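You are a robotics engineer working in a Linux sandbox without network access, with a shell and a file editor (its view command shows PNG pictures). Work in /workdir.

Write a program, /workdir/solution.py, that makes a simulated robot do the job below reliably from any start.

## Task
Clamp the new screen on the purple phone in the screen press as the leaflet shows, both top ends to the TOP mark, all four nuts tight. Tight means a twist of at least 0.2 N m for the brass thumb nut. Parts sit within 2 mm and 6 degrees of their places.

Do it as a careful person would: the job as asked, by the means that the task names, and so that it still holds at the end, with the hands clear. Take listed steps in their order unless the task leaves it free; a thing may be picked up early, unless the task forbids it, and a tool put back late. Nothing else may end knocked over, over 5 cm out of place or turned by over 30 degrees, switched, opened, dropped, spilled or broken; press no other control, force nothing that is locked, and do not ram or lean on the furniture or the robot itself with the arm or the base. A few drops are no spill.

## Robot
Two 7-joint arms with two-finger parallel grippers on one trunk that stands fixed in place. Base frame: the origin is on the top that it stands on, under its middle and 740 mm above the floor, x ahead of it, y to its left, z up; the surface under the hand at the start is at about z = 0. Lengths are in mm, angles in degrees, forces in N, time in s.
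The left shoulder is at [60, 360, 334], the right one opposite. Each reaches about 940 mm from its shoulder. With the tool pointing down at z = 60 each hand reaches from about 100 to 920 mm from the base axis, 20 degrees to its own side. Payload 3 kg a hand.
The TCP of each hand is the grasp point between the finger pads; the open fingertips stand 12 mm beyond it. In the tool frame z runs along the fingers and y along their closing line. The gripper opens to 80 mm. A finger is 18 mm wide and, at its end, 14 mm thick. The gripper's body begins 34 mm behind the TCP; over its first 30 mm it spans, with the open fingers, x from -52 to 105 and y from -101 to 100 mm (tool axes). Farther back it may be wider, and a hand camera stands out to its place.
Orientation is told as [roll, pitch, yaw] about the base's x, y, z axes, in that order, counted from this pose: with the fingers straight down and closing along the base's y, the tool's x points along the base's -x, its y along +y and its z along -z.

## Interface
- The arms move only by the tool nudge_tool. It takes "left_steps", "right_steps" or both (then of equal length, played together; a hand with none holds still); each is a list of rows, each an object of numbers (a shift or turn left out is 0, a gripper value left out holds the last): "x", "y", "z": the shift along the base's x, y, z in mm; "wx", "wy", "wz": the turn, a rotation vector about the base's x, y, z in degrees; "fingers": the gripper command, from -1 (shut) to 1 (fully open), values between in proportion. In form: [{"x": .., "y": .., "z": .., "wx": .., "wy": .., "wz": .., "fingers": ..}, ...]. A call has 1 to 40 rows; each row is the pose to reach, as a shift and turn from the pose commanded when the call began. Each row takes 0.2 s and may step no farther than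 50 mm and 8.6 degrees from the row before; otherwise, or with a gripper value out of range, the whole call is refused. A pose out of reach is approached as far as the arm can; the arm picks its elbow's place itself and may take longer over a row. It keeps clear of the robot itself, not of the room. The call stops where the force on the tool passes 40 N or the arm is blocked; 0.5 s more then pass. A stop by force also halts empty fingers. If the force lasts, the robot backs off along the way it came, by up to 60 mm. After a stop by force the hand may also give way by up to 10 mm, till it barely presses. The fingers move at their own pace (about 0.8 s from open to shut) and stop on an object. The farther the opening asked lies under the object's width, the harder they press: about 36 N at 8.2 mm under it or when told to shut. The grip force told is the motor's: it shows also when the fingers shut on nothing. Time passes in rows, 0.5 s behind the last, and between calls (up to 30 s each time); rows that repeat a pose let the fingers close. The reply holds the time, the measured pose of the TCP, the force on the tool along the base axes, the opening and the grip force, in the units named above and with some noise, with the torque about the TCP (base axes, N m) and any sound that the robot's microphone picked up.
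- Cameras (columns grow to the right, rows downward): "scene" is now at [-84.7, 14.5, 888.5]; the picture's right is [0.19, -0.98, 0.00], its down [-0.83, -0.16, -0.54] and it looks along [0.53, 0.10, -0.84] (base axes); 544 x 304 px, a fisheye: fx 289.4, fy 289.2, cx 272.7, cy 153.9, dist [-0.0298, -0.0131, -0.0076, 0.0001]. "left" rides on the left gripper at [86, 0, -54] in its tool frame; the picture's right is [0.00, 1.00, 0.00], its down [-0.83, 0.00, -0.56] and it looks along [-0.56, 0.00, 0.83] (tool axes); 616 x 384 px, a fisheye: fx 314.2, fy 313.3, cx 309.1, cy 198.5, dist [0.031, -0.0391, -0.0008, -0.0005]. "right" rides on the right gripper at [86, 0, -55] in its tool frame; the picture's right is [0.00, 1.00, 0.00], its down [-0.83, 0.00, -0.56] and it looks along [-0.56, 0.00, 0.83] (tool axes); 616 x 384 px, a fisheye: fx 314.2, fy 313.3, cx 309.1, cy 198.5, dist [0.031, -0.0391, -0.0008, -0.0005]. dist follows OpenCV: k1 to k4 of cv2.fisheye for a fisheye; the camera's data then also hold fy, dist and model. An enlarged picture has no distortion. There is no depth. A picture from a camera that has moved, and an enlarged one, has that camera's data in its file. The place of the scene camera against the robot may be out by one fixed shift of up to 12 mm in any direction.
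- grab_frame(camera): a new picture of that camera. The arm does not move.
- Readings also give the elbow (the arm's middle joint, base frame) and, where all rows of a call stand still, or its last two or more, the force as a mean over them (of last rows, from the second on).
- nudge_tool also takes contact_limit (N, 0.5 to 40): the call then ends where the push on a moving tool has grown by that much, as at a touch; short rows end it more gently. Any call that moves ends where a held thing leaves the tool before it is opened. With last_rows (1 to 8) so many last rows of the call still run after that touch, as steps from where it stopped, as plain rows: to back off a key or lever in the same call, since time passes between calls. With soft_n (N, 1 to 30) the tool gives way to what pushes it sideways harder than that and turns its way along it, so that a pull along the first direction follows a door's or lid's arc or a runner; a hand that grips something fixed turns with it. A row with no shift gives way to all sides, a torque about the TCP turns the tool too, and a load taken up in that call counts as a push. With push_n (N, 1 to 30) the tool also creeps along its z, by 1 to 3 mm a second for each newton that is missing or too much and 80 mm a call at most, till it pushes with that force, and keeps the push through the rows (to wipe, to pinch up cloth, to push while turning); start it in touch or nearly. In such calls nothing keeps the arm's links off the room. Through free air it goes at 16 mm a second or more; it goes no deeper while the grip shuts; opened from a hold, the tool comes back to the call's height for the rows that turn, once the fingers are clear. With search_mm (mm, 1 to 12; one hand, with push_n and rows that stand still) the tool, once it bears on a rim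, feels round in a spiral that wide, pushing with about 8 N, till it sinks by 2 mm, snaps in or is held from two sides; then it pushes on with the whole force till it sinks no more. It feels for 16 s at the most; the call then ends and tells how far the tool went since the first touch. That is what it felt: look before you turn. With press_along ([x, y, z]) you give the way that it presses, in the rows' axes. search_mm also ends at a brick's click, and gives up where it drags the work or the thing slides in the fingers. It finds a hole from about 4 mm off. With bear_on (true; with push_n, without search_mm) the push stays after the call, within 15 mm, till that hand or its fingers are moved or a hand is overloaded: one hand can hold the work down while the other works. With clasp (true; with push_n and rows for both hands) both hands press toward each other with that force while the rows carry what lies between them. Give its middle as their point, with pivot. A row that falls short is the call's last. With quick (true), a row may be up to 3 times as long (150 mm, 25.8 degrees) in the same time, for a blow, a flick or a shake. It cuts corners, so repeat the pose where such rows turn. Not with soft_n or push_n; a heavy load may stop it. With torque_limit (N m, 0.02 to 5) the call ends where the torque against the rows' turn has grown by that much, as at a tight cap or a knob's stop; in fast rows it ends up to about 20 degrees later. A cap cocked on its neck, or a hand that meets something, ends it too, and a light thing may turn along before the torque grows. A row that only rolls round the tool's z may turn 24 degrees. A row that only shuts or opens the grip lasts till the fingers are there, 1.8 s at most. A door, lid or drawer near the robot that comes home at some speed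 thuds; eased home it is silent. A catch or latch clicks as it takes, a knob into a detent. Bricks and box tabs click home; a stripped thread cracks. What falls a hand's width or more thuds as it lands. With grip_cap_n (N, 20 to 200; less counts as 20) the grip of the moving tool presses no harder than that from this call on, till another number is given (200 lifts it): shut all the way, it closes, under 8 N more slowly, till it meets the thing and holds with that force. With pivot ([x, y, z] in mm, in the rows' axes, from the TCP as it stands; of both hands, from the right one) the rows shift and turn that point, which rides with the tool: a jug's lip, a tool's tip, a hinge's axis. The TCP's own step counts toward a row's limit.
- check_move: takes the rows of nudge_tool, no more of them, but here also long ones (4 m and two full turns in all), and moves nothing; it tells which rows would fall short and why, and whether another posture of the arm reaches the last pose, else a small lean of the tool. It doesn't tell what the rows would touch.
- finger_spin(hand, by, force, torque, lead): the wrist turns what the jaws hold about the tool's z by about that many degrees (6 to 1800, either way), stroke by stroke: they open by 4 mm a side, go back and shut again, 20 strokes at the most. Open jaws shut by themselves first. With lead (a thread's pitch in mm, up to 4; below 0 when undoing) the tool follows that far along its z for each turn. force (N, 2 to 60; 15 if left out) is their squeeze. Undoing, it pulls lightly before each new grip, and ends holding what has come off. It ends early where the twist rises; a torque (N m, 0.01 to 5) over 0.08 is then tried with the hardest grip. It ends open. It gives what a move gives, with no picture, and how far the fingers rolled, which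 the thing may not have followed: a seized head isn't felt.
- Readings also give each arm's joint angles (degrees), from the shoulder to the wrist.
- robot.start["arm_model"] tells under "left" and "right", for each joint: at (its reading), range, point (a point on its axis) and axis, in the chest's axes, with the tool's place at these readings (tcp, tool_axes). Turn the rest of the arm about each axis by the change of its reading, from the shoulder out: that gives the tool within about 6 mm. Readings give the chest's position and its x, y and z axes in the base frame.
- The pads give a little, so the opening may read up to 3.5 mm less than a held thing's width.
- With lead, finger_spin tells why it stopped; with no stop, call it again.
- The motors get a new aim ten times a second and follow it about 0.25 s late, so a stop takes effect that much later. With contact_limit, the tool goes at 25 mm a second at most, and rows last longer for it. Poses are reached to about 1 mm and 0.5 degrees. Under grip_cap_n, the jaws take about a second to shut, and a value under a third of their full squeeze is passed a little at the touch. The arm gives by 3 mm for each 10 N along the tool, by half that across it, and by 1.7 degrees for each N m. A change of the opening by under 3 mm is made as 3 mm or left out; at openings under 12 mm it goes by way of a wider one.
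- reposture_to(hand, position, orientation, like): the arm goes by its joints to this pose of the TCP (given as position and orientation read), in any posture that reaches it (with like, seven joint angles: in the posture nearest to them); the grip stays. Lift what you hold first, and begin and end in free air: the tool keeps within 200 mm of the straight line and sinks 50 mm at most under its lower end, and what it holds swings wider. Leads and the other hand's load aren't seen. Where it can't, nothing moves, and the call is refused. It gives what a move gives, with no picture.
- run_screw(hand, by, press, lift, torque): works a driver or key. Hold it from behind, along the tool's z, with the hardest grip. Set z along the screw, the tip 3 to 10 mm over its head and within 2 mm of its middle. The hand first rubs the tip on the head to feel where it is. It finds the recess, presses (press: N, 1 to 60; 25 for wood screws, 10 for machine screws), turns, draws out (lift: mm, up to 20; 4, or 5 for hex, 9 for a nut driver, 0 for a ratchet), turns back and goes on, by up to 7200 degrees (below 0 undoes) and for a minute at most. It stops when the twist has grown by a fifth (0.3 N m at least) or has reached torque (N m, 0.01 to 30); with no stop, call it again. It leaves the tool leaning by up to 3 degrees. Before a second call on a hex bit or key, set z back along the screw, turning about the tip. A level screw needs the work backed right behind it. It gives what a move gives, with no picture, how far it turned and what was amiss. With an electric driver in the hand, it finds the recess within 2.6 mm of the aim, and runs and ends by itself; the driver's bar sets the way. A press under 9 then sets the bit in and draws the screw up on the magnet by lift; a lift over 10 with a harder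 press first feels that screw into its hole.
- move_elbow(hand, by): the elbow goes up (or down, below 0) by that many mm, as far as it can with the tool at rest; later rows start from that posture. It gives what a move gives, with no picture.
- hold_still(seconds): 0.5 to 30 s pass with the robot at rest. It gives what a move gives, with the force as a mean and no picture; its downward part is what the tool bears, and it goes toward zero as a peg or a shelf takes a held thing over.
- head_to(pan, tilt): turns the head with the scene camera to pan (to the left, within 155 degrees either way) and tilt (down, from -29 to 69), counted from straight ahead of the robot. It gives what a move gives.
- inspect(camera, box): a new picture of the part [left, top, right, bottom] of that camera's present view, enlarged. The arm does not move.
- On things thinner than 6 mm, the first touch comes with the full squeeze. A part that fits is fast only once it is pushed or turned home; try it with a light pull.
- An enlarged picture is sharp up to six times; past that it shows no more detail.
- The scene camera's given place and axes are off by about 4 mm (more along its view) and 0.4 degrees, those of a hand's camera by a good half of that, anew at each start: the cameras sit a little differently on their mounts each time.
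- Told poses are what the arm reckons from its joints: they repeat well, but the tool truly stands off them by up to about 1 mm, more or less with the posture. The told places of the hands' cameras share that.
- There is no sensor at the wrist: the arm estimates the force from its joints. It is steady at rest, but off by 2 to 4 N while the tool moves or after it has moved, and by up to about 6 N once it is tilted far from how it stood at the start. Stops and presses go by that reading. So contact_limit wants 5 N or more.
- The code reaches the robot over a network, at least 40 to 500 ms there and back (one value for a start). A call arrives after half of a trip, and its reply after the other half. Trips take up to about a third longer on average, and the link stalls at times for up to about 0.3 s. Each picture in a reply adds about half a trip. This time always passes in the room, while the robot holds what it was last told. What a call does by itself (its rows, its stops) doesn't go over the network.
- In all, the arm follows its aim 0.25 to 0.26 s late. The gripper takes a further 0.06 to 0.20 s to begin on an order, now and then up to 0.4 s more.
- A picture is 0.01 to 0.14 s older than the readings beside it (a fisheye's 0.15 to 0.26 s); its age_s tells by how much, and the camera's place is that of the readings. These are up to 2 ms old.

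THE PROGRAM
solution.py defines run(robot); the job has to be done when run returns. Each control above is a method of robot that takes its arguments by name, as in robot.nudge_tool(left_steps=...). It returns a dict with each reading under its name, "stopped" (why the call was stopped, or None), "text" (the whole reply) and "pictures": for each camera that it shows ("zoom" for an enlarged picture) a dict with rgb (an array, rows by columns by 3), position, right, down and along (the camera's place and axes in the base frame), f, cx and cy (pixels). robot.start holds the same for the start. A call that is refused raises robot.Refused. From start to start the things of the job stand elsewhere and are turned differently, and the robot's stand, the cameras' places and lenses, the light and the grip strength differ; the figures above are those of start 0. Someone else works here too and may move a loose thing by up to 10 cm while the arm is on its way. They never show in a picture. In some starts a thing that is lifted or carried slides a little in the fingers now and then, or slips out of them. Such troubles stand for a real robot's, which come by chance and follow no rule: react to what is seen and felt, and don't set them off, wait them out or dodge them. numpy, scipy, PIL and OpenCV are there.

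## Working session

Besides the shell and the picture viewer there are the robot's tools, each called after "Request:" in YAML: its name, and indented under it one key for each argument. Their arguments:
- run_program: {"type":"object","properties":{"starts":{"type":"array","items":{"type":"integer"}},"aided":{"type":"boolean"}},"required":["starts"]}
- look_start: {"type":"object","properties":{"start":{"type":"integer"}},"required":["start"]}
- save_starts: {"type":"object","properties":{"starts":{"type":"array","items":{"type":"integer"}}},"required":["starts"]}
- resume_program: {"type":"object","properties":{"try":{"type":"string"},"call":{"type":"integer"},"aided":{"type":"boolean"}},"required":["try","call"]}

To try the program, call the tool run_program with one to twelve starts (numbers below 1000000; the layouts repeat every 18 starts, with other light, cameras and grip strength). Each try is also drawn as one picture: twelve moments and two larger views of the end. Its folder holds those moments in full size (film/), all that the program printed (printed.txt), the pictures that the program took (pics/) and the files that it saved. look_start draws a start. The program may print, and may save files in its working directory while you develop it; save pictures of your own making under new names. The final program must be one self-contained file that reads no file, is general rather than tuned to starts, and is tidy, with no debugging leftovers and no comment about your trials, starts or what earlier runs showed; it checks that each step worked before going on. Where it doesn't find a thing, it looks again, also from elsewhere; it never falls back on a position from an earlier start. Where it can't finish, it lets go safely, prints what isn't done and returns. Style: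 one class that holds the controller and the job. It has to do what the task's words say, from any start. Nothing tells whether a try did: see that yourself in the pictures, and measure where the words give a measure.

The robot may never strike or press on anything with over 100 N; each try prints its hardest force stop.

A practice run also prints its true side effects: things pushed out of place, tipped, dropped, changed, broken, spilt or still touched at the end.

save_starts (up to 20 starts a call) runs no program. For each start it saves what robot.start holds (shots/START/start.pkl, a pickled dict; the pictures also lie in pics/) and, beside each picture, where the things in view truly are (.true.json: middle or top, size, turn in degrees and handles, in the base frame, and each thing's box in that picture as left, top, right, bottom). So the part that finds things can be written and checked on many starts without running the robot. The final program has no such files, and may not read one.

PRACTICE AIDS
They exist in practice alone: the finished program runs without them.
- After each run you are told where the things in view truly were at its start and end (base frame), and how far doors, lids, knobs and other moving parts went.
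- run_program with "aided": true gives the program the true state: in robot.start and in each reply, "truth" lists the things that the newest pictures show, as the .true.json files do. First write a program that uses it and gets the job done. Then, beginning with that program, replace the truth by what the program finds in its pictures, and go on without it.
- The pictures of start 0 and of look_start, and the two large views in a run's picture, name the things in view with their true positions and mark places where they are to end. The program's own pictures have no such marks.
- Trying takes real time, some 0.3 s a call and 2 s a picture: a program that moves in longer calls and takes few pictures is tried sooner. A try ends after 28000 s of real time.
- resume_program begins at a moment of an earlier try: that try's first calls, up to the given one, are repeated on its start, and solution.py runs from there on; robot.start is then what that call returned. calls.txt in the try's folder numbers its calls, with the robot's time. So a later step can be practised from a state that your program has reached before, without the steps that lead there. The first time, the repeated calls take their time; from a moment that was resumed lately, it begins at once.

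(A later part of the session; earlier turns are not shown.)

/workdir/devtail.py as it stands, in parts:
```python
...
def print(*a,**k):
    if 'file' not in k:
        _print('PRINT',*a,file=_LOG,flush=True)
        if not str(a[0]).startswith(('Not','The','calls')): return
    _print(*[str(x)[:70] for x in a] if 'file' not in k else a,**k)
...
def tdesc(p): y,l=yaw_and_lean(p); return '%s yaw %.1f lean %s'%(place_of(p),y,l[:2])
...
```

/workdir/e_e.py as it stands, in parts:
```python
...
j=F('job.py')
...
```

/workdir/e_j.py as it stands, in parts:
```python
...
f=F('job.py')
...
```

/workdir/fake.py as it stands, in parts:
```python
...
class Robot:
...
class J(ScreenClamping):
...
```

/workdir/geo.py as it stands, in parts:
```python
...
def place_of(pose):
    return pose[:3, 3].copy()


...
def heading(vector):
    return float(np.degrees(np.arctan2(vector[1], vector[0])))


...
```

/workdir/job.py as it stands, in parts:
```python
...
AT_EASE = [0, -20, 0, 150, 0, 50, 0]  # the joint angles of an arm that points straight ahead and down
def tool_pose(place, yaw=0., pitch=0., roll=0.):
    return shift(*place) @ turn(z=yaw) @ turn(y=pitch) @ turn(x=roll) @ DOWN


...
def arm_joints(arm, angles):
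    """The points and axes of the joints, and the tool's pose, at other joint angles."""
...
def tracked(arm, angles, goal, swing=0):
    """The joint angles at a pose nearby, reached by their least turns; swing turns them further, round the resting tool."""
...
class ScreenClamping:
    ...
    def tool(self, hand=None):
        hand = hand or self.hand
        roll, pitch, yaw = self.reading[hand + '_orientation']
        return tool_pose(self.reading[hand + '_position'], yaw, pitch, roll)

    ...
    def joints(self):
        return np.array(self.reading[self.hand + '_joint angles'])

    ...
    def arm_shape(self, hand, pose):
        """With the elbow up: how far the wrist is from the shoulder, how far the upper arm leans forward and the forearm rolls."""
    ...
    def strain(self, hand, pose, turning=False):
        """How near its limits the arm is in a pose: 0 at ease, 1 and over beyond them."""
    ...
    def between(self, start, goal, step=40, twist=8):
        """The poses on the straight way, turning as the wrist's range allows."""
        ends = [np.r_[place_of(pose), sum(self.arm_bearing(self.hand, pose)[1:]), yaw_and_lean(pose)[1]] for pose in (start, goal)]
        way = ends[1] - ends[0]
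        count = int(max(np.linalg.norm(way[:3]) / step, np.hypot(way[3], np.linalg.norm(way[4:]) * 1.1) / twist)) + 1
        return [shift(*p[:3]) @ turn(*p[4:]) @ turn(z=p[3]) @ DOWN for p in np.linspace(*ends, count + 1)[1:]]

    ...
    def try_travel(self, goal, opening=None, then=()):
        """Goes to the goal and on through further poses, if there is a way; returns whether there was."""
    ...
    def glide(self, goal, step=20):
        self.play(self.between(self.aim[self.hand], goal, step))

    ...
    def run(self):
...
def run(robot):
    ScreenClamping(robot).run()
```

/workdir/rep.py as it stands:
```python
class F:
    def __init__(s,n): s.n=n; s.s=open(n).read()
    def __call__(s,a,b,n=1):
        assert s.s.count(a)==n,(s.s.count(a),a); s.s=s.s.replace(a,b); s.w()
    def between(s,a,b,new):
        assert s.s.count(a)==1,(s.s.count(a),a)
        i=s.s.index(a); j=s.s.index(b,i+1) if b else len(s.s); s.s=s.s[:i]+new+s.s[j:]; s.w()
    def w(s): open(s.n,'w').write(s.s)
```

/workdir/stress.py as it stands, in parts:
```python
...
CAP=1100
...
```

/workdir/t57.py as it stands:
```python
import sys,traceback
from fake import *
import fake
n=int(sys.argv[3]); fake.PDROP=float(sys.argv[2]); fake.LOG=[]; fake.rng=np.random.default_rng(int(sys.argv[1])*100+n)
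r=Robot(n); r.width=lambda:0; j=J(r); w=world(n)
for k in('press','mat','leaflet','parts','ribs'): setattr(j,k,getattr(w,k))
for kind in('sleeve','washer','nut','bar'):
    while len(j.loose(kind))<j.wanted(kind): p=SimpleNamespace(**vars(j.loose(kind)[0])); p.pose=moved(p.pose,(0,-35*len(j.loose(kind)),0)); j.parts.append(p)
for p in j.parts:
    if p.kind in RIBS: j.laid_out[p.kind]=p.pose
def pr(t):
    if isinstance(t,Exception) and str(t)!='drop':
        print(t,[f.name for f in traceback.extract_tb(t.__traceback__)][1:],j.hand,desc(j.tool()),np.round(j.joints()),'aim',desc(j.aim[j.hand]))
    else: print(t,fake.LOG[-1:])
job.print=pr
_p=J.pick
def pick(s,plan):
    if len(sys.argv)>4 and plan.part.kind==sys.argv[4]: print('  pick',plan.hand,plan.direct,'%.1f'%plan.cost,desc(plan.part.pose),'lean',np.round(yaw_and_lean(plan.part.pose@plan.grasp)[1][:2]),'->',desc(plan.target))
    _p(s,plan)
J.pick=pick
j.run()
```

```bash
cd /workdir && sed -n 255,490p vis.py
```

```text
    if kind in ROUND:
        return share(COLOUR[kind], half * (0.75 * ring + UP * np.sign(apply(inverse(pose), eye)[2]) * (0.3 if kind == 'nut' else 0.6)))
    if kind == 'phone':
        return min(1, 2 * share('purple', itertools.product((-56, -53, 53, 56), np.linspace(-20, 20, 6), [3])))
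    if kind == 'screen':
        label = share('green', itertools.product((43, 48, 53), np.linspace(-13, 13, 7), [1]), 1)
        return min(1, 4 * label) * share('grey', itertools.product((-61, -58, 58, 61), np.linspace(-20, 20, 6), [0]))
    return share(COLOUR[kind], half * (ring * (0.7, 0.5, 0) + UP * 0.5 * np.sign(pose[2, 2])))


def stands_out(camera, kind, pose):
    """The share of its outline at which a sleeve is lighter, or a washer darker, than what lies round it."""
    pixels = project(camera, apply(pose, EDGES[kind][0][:, 0]))
    hull = cv2.convexHull(pixels.astype(np.float32))[:, 0]
    along = np.r_[0, np.cumsum(np.linalg.norm(np.roll(hull, -1, 0) - hull, axis=1))]
    outline = np.stack([np.interp(np.linspace(0, along[-1], 32, False), along, np.r_[c, c[0]]) for c in hull.T], 1)
    outward = (np.roll(outline, -1, 0) - np.roll(outline, 1, 0))[:, ::-1] * (0.7, -0.7)
    within, without = sample(camera, np.array([0.7 * outline + 0.3 * outline.mean(0), outline + outward]))
    if kind == 'washer':
        return np.mean(within.sum(1) < 0.65 * without.sum(1))
    return np.mean((within[:, 2] > 1.1 * without[:, 2]) | (within[:, 0] > 1.15 * without[:, 0]))


def locate(camera, kind, poses, radius, spread, occluders=(), tries=4):
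    """The best fit of a thing near one of the given poses, and its score from 0 to 1."""
    pixel = np.linalg.norm(place_of(camera.pose) - place_of(poses[0])) / camera.focus[0]
    step = max(0.6 if kind in ROUND else 1.0, 0.8 * pixel) * (2 if kind == 'leaflet' else 1)
    best = poses[0], 0
    for _, pose in slide_templates(camera, kind, poses, radius, step, occluders)[:tries]:
        pose, score = fit([camera], kind, top_end_first(camera, kind, pose), 2.5 * step, spread, occluders)
        if kind in COLOUR:
            score *= min(1, 0.3 + colour_share(camera, kind, pose, occluders))
        if kind in COLOUR and kind not in BORE:  # it cannot stand in something else
            score *= np.interp(clearance([pose], part_balls(kind, np.eye(4)), occluders), (-8, -2.5), (0.6, 1))
        if kind in ROUND and abs(pose[2, 2]) < 0.8:  # on its side it has few marks to be known by
            doubt = abs(unit(place_of(camera.pose - pose)) @ pose[:3, 2]) / 0.22 if kind == 'washer' else (score / 0.85) ** 2
            score *= min(1, doubt) * (1 if kind == 'nut' else min(1, 1.3 * stands_out(camera, kind, pose)))
        if score > best[1]:
            best = pose, score
        if score > 0.92:
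            break
    return best


def resting_poses(kind, eye, place, floors, yaws=()):
    """The ways in which a part may rest on the floors, on the line of sight through place."""
    if kind in ROUND:
        leans = {'sleeve': [(90, 10, 180)], 'washer': [(15, 60, 360), (40, 30, 360), (65, 20, 360), (90, 15, 180)],
                 'nut': [(20, 45, 360), (40, 30, 360), (90, 20, 360), (180, 360, 360)]}[kind]
        turns = [np.eye(4)] + [turn(z=yaw) @ turn(y=lean) for lean, step, end in leans for yaw in range(0, end, step)]
    else:
        other_way = {'bar': [turn(x=90)], 'pad': []}.get(kind, [turn(z=180)])
        turns = [turn(z=yaw) @ way for way in (np.eye(4), *other_way) for yaw in yaws]
    return [shift(*drop_to(eye, place, floor - height_span(kind, pose)[0])) @ pose
            for floor in floors for pose in turns if floor != RIB_TOP or pose[2, 2] > 0.9]


def leaning_poses(kind, eye, place, floors, yaws):
    """The ways in which a long part may lean on something, on the line of sight through place."""
    leans = [(0, y) for y in (-26, -16, -8, 8, 16, 26)] + [(x, 0) for x in (-48, -34, -18, 18, 34, 48)]
    turns = [turn(z=yaw + way) @ turn(x, y) for yaw in yaws for x, y in leans for way in ((0, 180) if kind in MARKINGS else (0,))]
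    return [shift(*drop_to(eye, place, floor + 4 - height_span(kind, pose)[0])) @ pose for floor in floors for pose in turns]


def refit(camera, kind, pose, score, occluders):
    """A doubtful fit of a long part, tried anew from other heights and tilts for as long as that helps."""
    while 0.4 < score < 0.88:
        place, tilts = place_of(pose), [np.zeros(3)] + [by * axis for by in (-12, -5, 5, 12) for axis in pose[:3, :2].T]
        poses = [moved(pose, drop_to(place_of(camera.pose), place, place[2] + z) - place, tilt) for z in range(-8, 13, 4) for tilt in tilts]
        other, better = locate(camera, kind, poses, 6, NEAR, occluders, 6)
        if better < score + 0.02:
            break
        pose, score = other, better
    return pose, score


def find_part(camera, kind, place, radius, yaws, floors, occluders):
    """The best fit of a resting part near a place, and its score."""
    eye = place_of(camera.pose)
    near = eye[2] < 500
    best = locate(camera, kind, resting_poses(kind, eye, place, floors, yaws), radius, NEAR if near else FAR, occluders)
    if near and kind not in ROUND and best[1] < 0.88:
        wider = np.arange(min(yaws) - 5, max(yaws) + 6, 5)
        leaning = locate(camera, kind, leaning_poses(kind, eye, place, {floors[0], floors[-1]}, wider), radius + 5, NEAR, occluders, 8)
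        best = max((refit(camera, kind, *start, occluders) for start in (best, leaning)), key=lambda result: result[1])
    pose, score = best
    shown = len(visible_edges(kind, pose, eye, occluders)[0]) / len(visible_edges(kind, pose, eye)[0])
    return pose, score * min(1, 0.25 + shown)


def patch_mask(kind, image, valid):
    """The cells of a top view that have the look of a kind of thing."""
    light, mask = image.mean(2), colour_mask(COLOUR.get(kind, 'grey'), image)
    usual = np.median(light[valid])
    if kind == 'sleeve':
        mask &= light > 1.25 * np.maximum(cv2.medianBlur(light.astype(np.uint8), 51), 0.8 * usual)
    elif kind in ('washer', 'screen', 'press'):
        mask = (light < 0.62 * usual) & (image.max(2) - image.min(2) < 0.25 * usual)
        mask = cv2.morphologyEx(mask.astype(np.uint8), cv2.MORPH_OPEN, np.ones((3, 3) if kind == 'washer' else (11, 11)))
    return cv2.morphologyEx((mask & valid).astype(np.uint8), cv2.MORPH_CLOSE, np.ones((3, 3)))


def paint(mask, corner, eye, solid, value):
    """Sets the cells of a top view (1 mm each, the first at corner) that a solid covers."""
    pose, half, _ = solid
    outline = apply(pose, (half + 2) * list(itertools.product((-1, 1), repeat=3)))
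    if outline[:, 2].max() < eye[2] - 10:
        cells = np.round(drop_to(eye, outline, corner[2]) - corner)[:, 1::-1].astype(np.int32)
        cv2.fillConvexPoly(mask, cv2.convexHull(cells), value)


def detect(camera, kind, centre, half, floors=None, occluders=(), carriers=()):
    """Every thing of a kind in a patch of the table, as (pose, score).

    floors tells what it may rest on at a place. It is not sought in front of occluders, apart from the carriers.
    """
    eye, found = place_of(camera.pose), []
    area = 6200 if kind == 'press' else SIZE[kind][0] * SIZE[kind][1]
    image, points, valid = top_view(camera, np.array([centre[0], centre[1], 14]), half, 1)
    if not valid.any():
        return found
    free = valid.astype(np.uint8)
    for solid, value in sorted([(s, 0) for s in occluders] + [(s, 1) for s in carriers], key=lambda item: top_of(item[0])):
        paint(free, points[0, 0], eye, solid, value)
    mask = patch_mask(kind, image, valid) & free
    for _ in range(15):
        _, labels, stats, _ = cv2.connectedComponentsWithStats(mask)
        sizes = stats[1:, cv2.CC_STAT_AREA] * (stats[1:, cv2.CC_STAT_AREA] < 4 * area)
        if sizes.max(initial=0) < 0.15 * area:
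            break
        patch = labels == sizes.argmax() + 1
        middle, sides, yaw = cv2.minAreaRect(points[patch][:, :2].astype(np.float32))
        place = np.array([*middle, 14])
        yaws = yaw + 90 * (sides[1] > sides[0]) + YAWS
        if kind == 'press':
            pose, score = locate(camera, kind, [shift(*place) @ turn(z=yaw) for yaw in yaws], 10, (20, 20, 20, .5, .5, 5))
        else:
            radius = 10 + abs(max(sides) - SIZE[kind][0]) / 2
            pose, score = find_part(camera, kind, place, radius, yaws, floors(place), occluders)
        if score > SEEN and in_picture(camera, project(camera, place_of(pose)), 15):
            found.append((pose, score))
            for solid in press_solids(pose) if kind == 'press' else [part_solid(kind, pose)]:
                paint(mask, points[0, 0], eye, solid, 0)
        if mask[patch].mean() > 0.9:
            mask[patch] = 0
    return found


def on_floor(camera, kind, pose, floors, slack):
    """A pose laid flat on the nearest floor, if it lies that close to it."""
    tilt = angle(pose[:3, 2], UP)
    rest = 90 * round(tilt / 90) * (kind in ('sleeve', 'nut'))
    flat = moved(pose, rotation=unit(np.cross(UP, pose[:3, 2])) * (rest - tilt)) if rest else levelled(pose)
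    rise = min(np.array(floors) - height_span(kind, flat)[0], key=abs)
    if abs(rise) > slack or abs(tilt - rest) > slack + 0.5:
        return pose
    return moved(flat, drop_to(place_of(camera.pose), place_of(pose), pose[2, 3] + rise) - place_of(pose))


def at_rest(camera, kind, pose, floors, solids):
    """A pose from a hand's camera, put down on the solids or the floors where it lies close to that."""
    if kind not in ROUND and pose[2, 2] > 0.85:
        propped = pose
        for _ in range(2):
            propped = settled(kind, moved(propped, drop_to(place_of(camera.pose), place_of(pose), propped[2, 3]) - place_of(propped)), solids)
        if angle(propped[:3, 2], UP) > 1 and angle(propped[:3, 2], pose[:3, 2]) < 4 and abs(propped - pose)[2, 3] < 6:
            return propped
    if kind == 'washer' and 0 < angle(pose[:3, 2], UP) < 15:  # a small tilt hardly shows in its outline
        flat, sure = fit([camera], kind, on_floor(camera, kind, levelled(pose), floors, 4), 1.5, (3, 3, .01, .01, .01, 1))
        if sure > fit([camera], kind, pose, 1, (.01,) * 6)[1] - 0.05:
            pose = flat
    return on_floor(camera, kind, pose, floors, 2.5)


def in_order(camera, kind, pose, sharp):
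    """A fitted pose with its upper side up where both are alike, and its top end first."""
    if kind == 'nut' and sharp:  # only its hub tells which way round it lies
        other, score = fit([camera], kind, pose @ shift(z=SIZE[kind][2] - NUT_HEAD) @ turn(x=180), 2, NEAR)
        pose = other if score > fit([camera], kind, pose, 2, NEAR)[1] + 0.03 else pose
    elif pose[2, 2] < 0:
        pose = pose @ turn(x=180)
    if kind in ROUND:
        tilt = angle(pose[:3, 2], UP)
        pose = shift(*pose[:3, 3]) @ turn(z=heading(pose[:3, 2])) @ turn(y=tilt * (tilt > 4))
    return top_end_first(camera, kind, pose)


def patch_colours(camera, pose, xs, ys, z):
    """The colours of a level rectangle in the frame of pose, as far as it is in the picture."""
    pixels = project(camera, apply(pose, list(itertools.product(np.arange(*xs, 0.5), np.arange(*ys, 0.5), [z]))))
    return sample(camera, pixels[None])[0][in_picture(camera, pixels)]


def top_end_first(camera, kind, pose):
    """The pose with its x toward the phone's green board or the screen's green label."""
    def green_share(way):
        colours = patch_colours(camera, way, (25, 58), (-22, 22), 1)
        return colour_mask('green', colours).sum() / max(len(colours), 1)

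    return max((pose, pose @ turn(z=180)), key=green_share) if kind in MARKINGS else pose


def lettering(camera, press):
    """How much dark print the press's plate has where the TOP mark belongs."""
    light = patch_colours(camera, press, (74, 92), (-6, 6), PLATE_TOP).mean(1)
    return 1 - np.percentile(light, 5) / np.median(light) if len(light) else 0


def hand_eye(cameras, presses, occluders):
    """The error of a hand camera's mount, and the press's pose, from its fits in pictures from several sides."""
    start = levelled(presses[0])
    start[:3, 3] = *np.mean([press[:2, 3] for press in presses], 0), BED_TOP
    # The unknowns: the mount's error, the press's shift and turn, and the arm's own small error at each picture.
    spread = np.r_[3, 3, 3, .25, .25, .25, 20, 20, 5, np.tile([.15, .15, .15, .03, .03, .03], len(cameras))]

    def unpack(x):
        error = shift(*x[:3]) @ turn(*x[3:6])
        views = [posed(camera, moved(camera.pose @ error, e[:3], e[3:])) for camera, e in zip(cameras, x[9:].reshape(-1, 6))]
        return error, moved(start, (*x[6:8], 0), UP * x[8]), views

    def residuals(x):
        _, press, views = unpack(x)
        misses = np.concatenate([((project(view, apply(press, points)) - pixels) * normals).sum(1) * strength
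                                 for view, (points, pixels, normals, strength) in zip(views, matches)]) / tolerance
        return np.r_[np.sign(misses) * np.sqrt(np.log1p(misses ** 2)), x / spread]

    x, views = np.zeros(len(spread)), cameras
    for tolerance in (10, 2, 0.7, 0.5):
        matches = []
        for view, press in zip(views, presses):
            points, tangents = visible_edges('press', press, place_of(view.pose), occluders)
            matches.append((points, *match_edges(view, press, points, tangents, max(2.5, min(2 * tolerance, 4)))))
        x = least_squares(residuals, x, max_nfev=25).x
        error, press, views = unpack(x)
        presses = [press] * len(views)
    return error, press
```

```bash
cd /workdir && python - <<'EOF'
from rep import *
F('job.py')("        if kind == 'sleeve':  # by its ends","        if kind == 'sleeve' or kind == 'nut' and abs(tilt - 90) < 10:  # by its ends")
EOF
(OMP_NUM_THREADS=1 timeout 900 python fake.py 1 0.5 10 1 3 4 5 6 7 8 > f1.out 2>&1 &) ; (OMP_NUM_THREADS=1 timeout 900 python fake.py 1 0.5 12 13 14 15 16 17 11 > f2.out 2>&1 &); sleep 575; cat f1.out f2.out | cut -c1-330
```

```text
10 {'check': 184, 'nudge': 327, 'direct': 24, 'repose': 17, 'drop': 5, 'stage': 3} {'q3': 66, 'q5': 53, 'ely': 400, 'post': -88, 'wz': -159} 88s {'the nut is not seen to sit in its place': 2}
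1 {'check': 136, 'nudge': 249, 'direct': 19, 'repose': 16, 'drop': 2, 'stage': 1} {'q3': 48, 'q5': 34, 'ely': 413, 'post': -88, 'wz': -189} 46s {}
3 {'check': 293, 'nudge': 509, 'direct': 33, 'repose': 52, 'drop': 12, 'stage': 9, 'drag': 2} {'q3': 68, 'q5': 60, 'ely': 449, 'post': -73, 'wz': -177} 177s {'the nut is not seen to sit in its place': 4}
4 {'check': 256, 'nudge': 427, 'direct': 30, 'repose': 66, 'drop': 10, 'stage': 7, 'UNFOLD': 1} {'q3': 103, 'q5': 77, 'ely': 452, 'post': -87, 'wz': -156} 159s {'there is no free way for the right hand': 1, 'the nut is not seen to sit in its place': 2}
12 {'check': 402, 'nudge': 368, 'direct': 24, 'repose': 102, 'drop': 6, 'stage': 11, 'UNFOLD': 5} {'q3': 158, 'q5': 154, 'ely': 471, 'post': -95, 'wz': -141} 178s {'there is no free way for the left hand': 1, 'the nut is not seen to sit in its place': 1, 'the arm fell short': 5, 'there is no free way for the right hand': 30, 'th
13 {'check': 258, 'nudge': 414, 'direct': 30, 'repose': 32, 'drop': 13, 'stage': 8} {'q3': 75, 'q5': 64, 'ely': 455, 'post': -82, 'wz': -197} 111s {}
14 {'check': 326, 'nudge': 440, 'repose': 104, 'direct': 27, 'drop': 9, 'stage': 16, 'UNFOLD': 2} {'q3': 144, 'q5': 141, 'ely': 510, 'post': -97, 'wz': -185} 220s {'the nut is not seen to sit in its place': 2, 'the arm fell short': 14, 'Not done: fit the nut (1), tighten the nut (': 1} drop nut [258.93 -57.06  22.5 ] yaw -71.5 t
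```

```bash
cd /workdir && pkill -f fake.py; cat >> t57.py <<'EOF'
EOF
python - <<'EOF'
s=open('/workdir/t57.py').read()
s=s.replace("j.run()","""_f=J.follow
def follow(s,poses,*a,**k):
    q0=s.joints(); p0=s.tool(); r=_f(s,poses,*a,**k); q=s.joints()
    if max(abs(q[[2,4]]))>85 and max(abs(q0[[2,4]]))<=85 or np.linalg.norm(place_of(s.tool()-poses[-1]))>6:
        print('   !!',[f.name for f in traceback.extract_stack()][-6:-1],s.hand,len(poses),np.round(q0),np.round(q),tdesc(p0),'->',tdesc(poses[-1]))
    return r
J.follow=follow
j.run()""")
open('/workdir/t57.py','w').write(s)
EOF
(OMP_NUM_THREADS=1 timeout 400 python t57.py 1 0.5 12 nut > f1.out 2>&1 &) ; OMP_NUM_THREADS=1 timeout 400 python t57.py 1 0.5 14 nut > f2.out 2>&1; grep -n -B2 '!!' f1.out | head -16 | cut -c1-260; echo;  grep -n -B2 '!!' f2.out | head -16 | cut -c1-260
```

```text
19-drop ['drop nut [283.7  -59.58  22.5 ] yaw 74.9 tilt 180.0']
20-  pick right False 8.6 [283.7  -59.58  22.5 ] yaw 74.9 tilt 180.0 lean [25. -7.] -> [ 322.73 -190.05   17.1 ] yaw 60.0 tilt 100.0
21:   !! ['pick', 'pick', 'travel', 'try_travel', 'play'] right 21 [   0.   -3.   55.  161.    8.   21. -162.] [-13.  43.  61. 167.  33. -33. -72.] [283.7  -59.58 117.5 ] yaw -150.0 lean [-0.  0.] -> [280.3  -72.19  49.27] yaw 74.9 lean [25.11 -6.76]
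22-the arm fell short ['fill', 'install', 'fetch', 'pick', 'pick', 'pick', 'travel', 'try_travel', 'play'] right [262.96 -69.63  40.64] yaw -105.0 tilt 155.1 [-13.  43.  61. 167.  33. -33. -72.] aim [280.3  -72.19  49.27] yaw -105.1 tilt 154.0
23:   !! ['fetch', 'examine', 'look_at', 'try_travel', 'play'] right 17 [-13.  43.  61. 167.  33. -33. -72.] [ 27.  -2.  25. 158.  -8.  26.  45.] [262.96 -69.63  40.64] yaw 76.0 lean [24.84 -1.63] -> [283.7  -59.58 117.5 ] yaw 15.0 lean [ 0. -0.]
24-the arm fell short ['fill', 'install', 'fetch', 'examine', 'look_at', 'try_travel', 'play'] right [301.04 -62.13 126.13] yaw -164.9 tilt 175.0 [ 27.  -2.  25. 158.  -8.  26.  45.] aim [283.7  -59.58 117.5 ] yaw -165.0 tilt 180.0
25-  pick right False 8.6 [283.7  -59.58  22.5 ] yaw 74.9 tilt 180.0 lean [25. -7.] -> [ 322.73 -190.05   17.1 ] yaw 60.0 tilt 100.0
26:   !! ['pick', 'pick', 'travel', 'try_travel', 'play'] right 11 [-15.  -6.  72. 161.  15.  22. -77.] [ -7.  35.  53. 169.  20. -33. -58.] [283.7  -59.58 117.5 ] yaw 120.0 lean [0. 0.] -> [280.3  -72.19  49.27] yaw 74.9 lean [25.11 -6.76]
27-the arm fell short ['fill', 'install', 'fetch', 'pick', 'pick', 'pick', 'travel', 'try_travel', 'play'] right [273.92 -72.66  45.02] yaw -105.1 tilt 155.0 [ -7.  35.  53. 169.  20. -33. -58.] aim [280.3  -72.19  49.27] yaw -105.1 tilt 154.0
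28:   !! ['run', 'persist', 'recover', 'glide', 'play'] right 10 [ -7.  35.  53. 169.  20. -33. -58.] [-26.  22.  70. 170.  15. -20. -52.] [273.92 -72.66  45.02] yaw 75.3 lean [24.55 -4.83] -> [303.92 -72.66  95.02] yaw 75.3 lean [24.55 -4.83]
29-the arm fell short ['recover', 'glide', 'play'] right [310.3  -72.19  99.27] yaw -105.1 tilt 154.0 [-26.  22.  70. 170.  15. -20. -52.] aim [303.92 -72.66  95.02] yaw -105.1 tilt 155.0
30:   !! ['run', 'persist', 'recover', 'glide', 'play'] right 6 [-26.  22.  70. 170.  15. -20. -52.] [-46.  17.  89. 171.  12. -14. -47.] [310.3  -72.19  99.27] yaw 74.9 lean [25.11 -6.76] -> [310.3  -72.19 125.  ] yaw 74.9 lean [25.11 -6.76]
31-  pick right False 8.8 [283.7  -59.58  22.5 ] yaw 74.9 tilt 180.0 lean [21. -6.] -> [ 322.73 -190.05   17.5 ] yaw 60.0 tilt 105.0
32:   !! ['fetch', 'pick', 'pick', 'pick', 'feel_down'] right 11 [ -9.  36.  61. 165.  39. -32. -71.] [ -4.  41.  56. 163.  37. -33. -72.] [280.83 -70.24  49.82] yaw 74.9 lean [21.24 -5.72] -> [282.81 -62.89  30.98] yaw 74.9 lean [21.24 -5.72]
33:   !! ['fetch', 'pick', 'pick', 'pick', 'set_fingers'] right 1 [ -4.  41.  56. 163.  37. -33. -72.] [ -4.  41.  56. 163.  37. -33. -72.] [277.05 -62.16  27.99] yaw 75.2 lean [21.17 -4.02] -> [282.81 -62.89  30.98] yaw 74.9 lean [21.24 -5.72]
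34-there is no free way for the right hand ['fill', 'install', 'set_down', 'set_down', 'travel'] right [282.81 -62.89  83.48] yaw -105.1 tilt 158.0 [ 41.  12.  -4. 167. -39. -22.   3.] aim [282.81 -62.89  83.48] yaw -105.1 tilt 158.0

27-drop ['drop nut [258.93 -57.06  22.5 ] yaw -71.5 tilt 180.0']
28-  pick right False 8.6 [258.93 -57.06  22.5 ] yaw -71.5 tilt 180.0 lean [25. -5.] -> [ 323.14 -190.05   17.1 ] yaw -46.7 tilt 100.0
29:   !! ['pick', 'pick', 'travel', 'try_travel', 'play'] right 10 [ -7.  -9.  69. 162.  21.  22. -78.] [ -6.  37.  55. 170.  22. -33. -61.] [258.93 -57.06 117.5 ] yaw 120.0 lean [ 0. -0.] -> [256.32 -69.85  49.27] yaw 78.5 lean [25.48 -5.2 ]
30-the arm fell short ['fill', 'install', 'fetch', 'pick', 'pick', 'pick', 'travel', 'try_travel', 'play'] right [243.27 -71.08  41.26] yaw -101.5 tilt 155.7 [ -6.  37.  55. 170.  22. -33. -61.] aim [256.32 -69.85  49.27] yaw -101.5 tilt 154.0
31:   !! ['fetch', 'examine', 'look_at', 'try_travel', 'play'] right 12 [ -6.  37.  55. 170.  22. -33. -61.] [ -39.   11.   84.  166.  -20.    6. -107.] [243.27 -71.08  41.26] yaw 79.3 lean [24.29 -1.36] -> [254.32 -61.18  95.08] yaw 171.5 lean [ 7.15 -0.4 ]
32-  pick right False 8.6 [258.93 -57.06  22.5 ] yaw -71.5 tilt 180.0 lean [25. -5.] -> [ 323.14 -190.05   17.1 ] yaw -46.7 tilt 100.0
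33:   !! ['pick', 'pick', 'travel', 'try_travel', 'play'] right 16 [  -0.   -7.   61.  163.   17.   22. -165.] [-16.  43.  69. 169.  42. -33. -87.] [258.93 -57.06 117.5 ] yaw -150.0 lean [-0.  0.] -> [255.63 -73.25  61.96] yaw 86.2 lean [23.98 -4.89]
34:   !! ['pick', 'pick', 'travel', 'try_travel', 'play'] right 4 [ 47.  19.  -6. 171. -30. -34. -16.] [ 46.  24.  -4. 170. -27. -33. -11.] [255.63 -73.25  61.96] yaw 86.2 lean [23.98 -4.89] -> [256.32 -69.85  49.27] yaw 78.5 lean [25.48 -5.2 ]
35-the arm fell short ['fill', 'install', 'fetch', 'pick', 'pick', 'pick', 'travel', 'try_travel', 'play'] right [250.12 -82.44  34.81] yaw -101.5 tilt 159.0 [ 46.  24.  -4. 170. -27. -33. -11.] aim [256.32 -69.85  49.27] yaw -101.5 tilt 154.0
36:   !! ['<module>', 'run', 'persist', 'recover'] right 22 [ 46.  24.  -4. 170. -27. -33. -11.] [  24.  -15.   13.  147. -141.  -33.  109.] [250.12 -82.44  34.81] yaw 78.7 lean [20.73 -3.22] -> [250.12 -82.44 250.  ] yaw 78.7 lean [20.73 -3.22]
37-  pick right False 8.6 [258.93 -57.06  22.5 ] yaw -71.5 tilt 180.0 lean [25. -5.] -> [ 323.14 -190.05   17.1 ] yaw -46.7 tilt 100.0
38:   !! ['pick', 'pick', 'travel', 'try_travel', 'play'] right 16 [  2.  -6.  58. 163.  15.  21.  61.] [ -4.  35.  52. 171.  18. -33. -57.] [258.93 -57.06 117.5 ] yaw -15.0 lean [0. 0.] -> [256.32 -69.85  49.27] yaw 78.5 lean [25.48 -5.2 ]
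39-the arm fell short ['fill', 'install', 'fetch', 'pick', 'pick', 'pick', 'travel', 'try_travel', 'play'] right [245.85 -71.58  42.25] yaw -101.5 tilt 155.6 [ -4.  35.  52. 171.  18. -33. -57.] aim [256.32 -69.85  49.27] yaw -101.5 tilt 154.0
40:   !! ['fetch', 'examine', 'look_at', 'try_travel', 'play'] right 13 [ -4.  35.  52. 171.  18. -33. -57.] [  5.  -7.  55. 163.  10.  20. -10.] [245.85 -71.58  42.25] yaw 79.1 lean [24.28 -2.1 ] -> [258.93 -57.06 117.5 ] yaw 60.0 lean [ 0. -0.]
41-the arm fell short ['fill', 'install', 'fetch', 'examine', 'look_at', 'try_travel', 'play'] right [269.4  -55.33 124.52] yaw -120.0 tilt 176.8 [  5.  -7.  55. 163.  10.  20. -10.] aim [258.93 -57.06 117.5 ] yaw -120.0 tilt 180.0
42-  pick right False 8.6 [258.93 -57.06  22.5 ] yaw -71.5 tilt 180.0 lean [25. -5.] -> [ 323.14 -190.05   17.1 ] yaw -46.7 tilt 100.0
```

```bash
cd /workdir && python - <<'EOF'
from rep import *
J=F('job.py')
J('''"""With the elbow up: how far the wrist is from the shoulder, how far the upper arm leans forward and the forearm rolls."""''',
  '''"""With the elbow up: the wrist's distance from the shoulder, the upper arm's lean, the forearm's roll, the wrist's bend."""''')
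J("heading((max(down - 0.1, 0.1), abs(aside)))","heading((max(down - 0.1, 0.1), abs(aside))), heading((along, down))")
J("down, aside, _ = pose","down, aside, along = pose")
J("(span, lean, roll) = self","(span, lean, roll, bend) = self")
J("(235 - beside) / 60, (roll - 40) / 35]","(235 - beside) / 60,\n                   (roll - 40) / 35, (-5 - bend) / 22]")
J.between('''        """Goes to the goal and on; where there is no way''','''    def glide(''','''        """Goes to the goal and on; where that fails, the pose that the hand is bound for stays barred."""
        self.barred[self.hand].append(goal if bound_for is None else bound_for)
        if not self.try_travel(goal, opening, then):
            raise RuntimeError('there is no free way for the %s hand' % self.hand)
        self.barred[self.hand].pop()

''')
J("""            dropped, self.held = self.held, None
""","""            dropped, self.held, self.barred[self.hand] = self.held, None, []
""")
EOF
sed -n '/def travel/,/def feel_down/p' job.py; cat > t60.py <<'EOF'
from fake import *
r=Robot(12); r.width=lambda:0; j=J(r)
arm=j.arms['right']
for pl,yaw,pitch in (((283,-60,30),75,-25),((283,-60,30),75,25),((283,-60,30),0,0),((346,-109,18),0,0),((263,-190,18),0,0),((450,-300,18),0,0),((450,-300,18),0,30),((450,-300,18),0,-30)):
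    p=tool_pose(pl,yaw,pitch); q=np.array(AT_EASE,float); j.hand='right'
    for w in j.between(arm_joints(arm,q)[2],p): q=tracked(arm,q,w)
    print(pl,np.round(j.arm_shape('right',p)),round(j.strain('right',p),2),np.round(q))
EOF
python t60.py
```

```text
    def travel(self, goal, opening=None, then=(), bound_for=None):
        """Goes to the goal and on; where that fails, the pose that the hand is bound for stays barred."""
        self.barred[self.hand].append(goal if bound_for is None else bound_for)
        if not self.try_travel(goal, opening, then):
            raise RuntimeError('there is no free way for the %s hand' % self.hand)
        self.barred[self.hand].pop()

    def glide(self, goal, step=20):
        self.play(self.between(self.aim[self.hand], goal, step))

    def feel_down(self, goal, step=2., force=8):
(283, -60, 30) [259.  27.  63. -35.] 1.37 [  70.   19.  -11.  148.  139.   15. -153.]
(283, -60, 30) [384.  21.  13.  40.] 0 [ 26.  24.  27. 142. -29.  45.   3.]
(283, -60, 30) [302.  17.   0.   5.] 0 [ 33.  18.  12. 156. -33.   7.  78.]
(346, -109, 18) [312.  20.   0.   4.] 0 [ 29.  20.   6. 155. -26.   5.  60.]
(263, -190, 18) [208.  15.   0. -10.] 0.84 [ 42.  15.  -3. 175.  -5. -10.  44.]
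(450, -300, 18) [325.  21.   0.   5.] 0 [  6.  21.   1. 154.  -5.   5.  13.]
(450, -300, 18) [431.  27.   5.  49.] 0 [  4.  27.   4. 134.   3.  49.   5.]
(450, -300, 18) [281.  35.  46. -46.] 1.88 [-184.  300. -146.  221.  329. -129.  924.]
```

```bash
cd /workdir && (OMP_NUM_THREADS=1 timeout 900 python fake.py 1 0.5 12 4 0 5 6 7 8 > f1.out 2>&1 &) ; (OMP_NUM_THREADS=1 timeout 900 python fake.py 1 0.5 14 15 16 17 11 > f2.out 2>&1 &); sleep 575; cat f1.out f2.out | cut -c1-380
```

```text
12 {'check': 178, 'nudge': 319, 'direct': 23, 'repose': 20, 'drop': 5, 'stage': 4} {'q3': 54, 'q5': 80, 'ely': 461, 'post': -95, 'wz': -206} 73s {'the nut is not seen to sit in its place': 1}
4 {'check': 232, 'nudge': 411, 'direct': 28, 'repose': 60, 'drop': 10, 'stage': 7, 'UNFOLD': 1} {'q3': 76, 'q5': 90, 'ely': 447, 'post': -85, 'wz': -167} 122s {'the nut is not seen to sit in its place': 1}
0 {'check': 162, 'nudge': 273, 'direct': 18, 'repose': 72, 'drop': 1, 'stage': 4} {'q3': 76, 'q5': 73, 'ely': 464, 'post': -104, 'wz': -182} 63s {'there is no free way for the right hand': 3}
5 {'check': 294, 'nudge': 504, 'repose': 33, 'direct': 35, 'drop': 15, 'stage': 11} {'q3': 54, 'q5': 71, 'ely': 462, 'post': -86, 'wz': -148} 132s {'the nut is not seen to sit in its place': 3}
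6 {'check': 267, 'nudge': 480, 'direct': 28, 'repose': 25, 'drop': 10, 'stage': 16} {'q3': 74, 'q5': 46, 'ely': 434, 'post': -84, 'wz': -175} 172s {'the nut is not seen to sit in its place': 1}
14 {'check': 247, 'nudge': 427, 'repose': 36, 'direct': 29, 'drop': 10, 'stage': 8} {'q3': 59, 'q5': 70, 'ely': 451, 'post': -86, 'wz': -185} 106s {'the nut is not seen to sit in its place': 2}
15 {'check': 172, 'nudge': 307, 'direct': 23, 'repose': 28, 'drop': 6, 'stage': 4} {'q3': 67, 'q5': 53, 'ely': 465, 'post': -92, 'wz': -206} 72s {}
16 {'check': 172, 'nudge': 311, 'direct': 22, 'repose': 50, 'drop': 5, 'stage': 4} {'q3': 47, 'q5': 89, 'ely': 433, 'post': -77, 'wz': -144} 96s {}
17 {'check': 296, 'nudge': 521, 'direct': 33, 'repose': 45, 'drop': 13, 'stage': 12} {'q3': 52, 'q5': 69, 'ely': 464, 'post': -89, 'wz': -186} 185s {'the nut is not seen to sit in its place': 3}
```

```bash
cd /workdir && pkill -f fake.py; cp job.py vis.py geo.py bak3/ ; cat > exp.py <<'EOF'
SEED=7; DROPS={'phone':1,'screen':2,'pad':1,'sleeve':3,'bar':2}; CHANCE={'phone':.7,'screen':.7,'pad':.7,'sleeve':.4,'bar':.6}; LAST=10; CAP=800
EOF
python build.py devtail.py stress.py exp.py && python -c "import ast;ast.parse(open('solution.py').read())"
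```

```text
2031 lines
```

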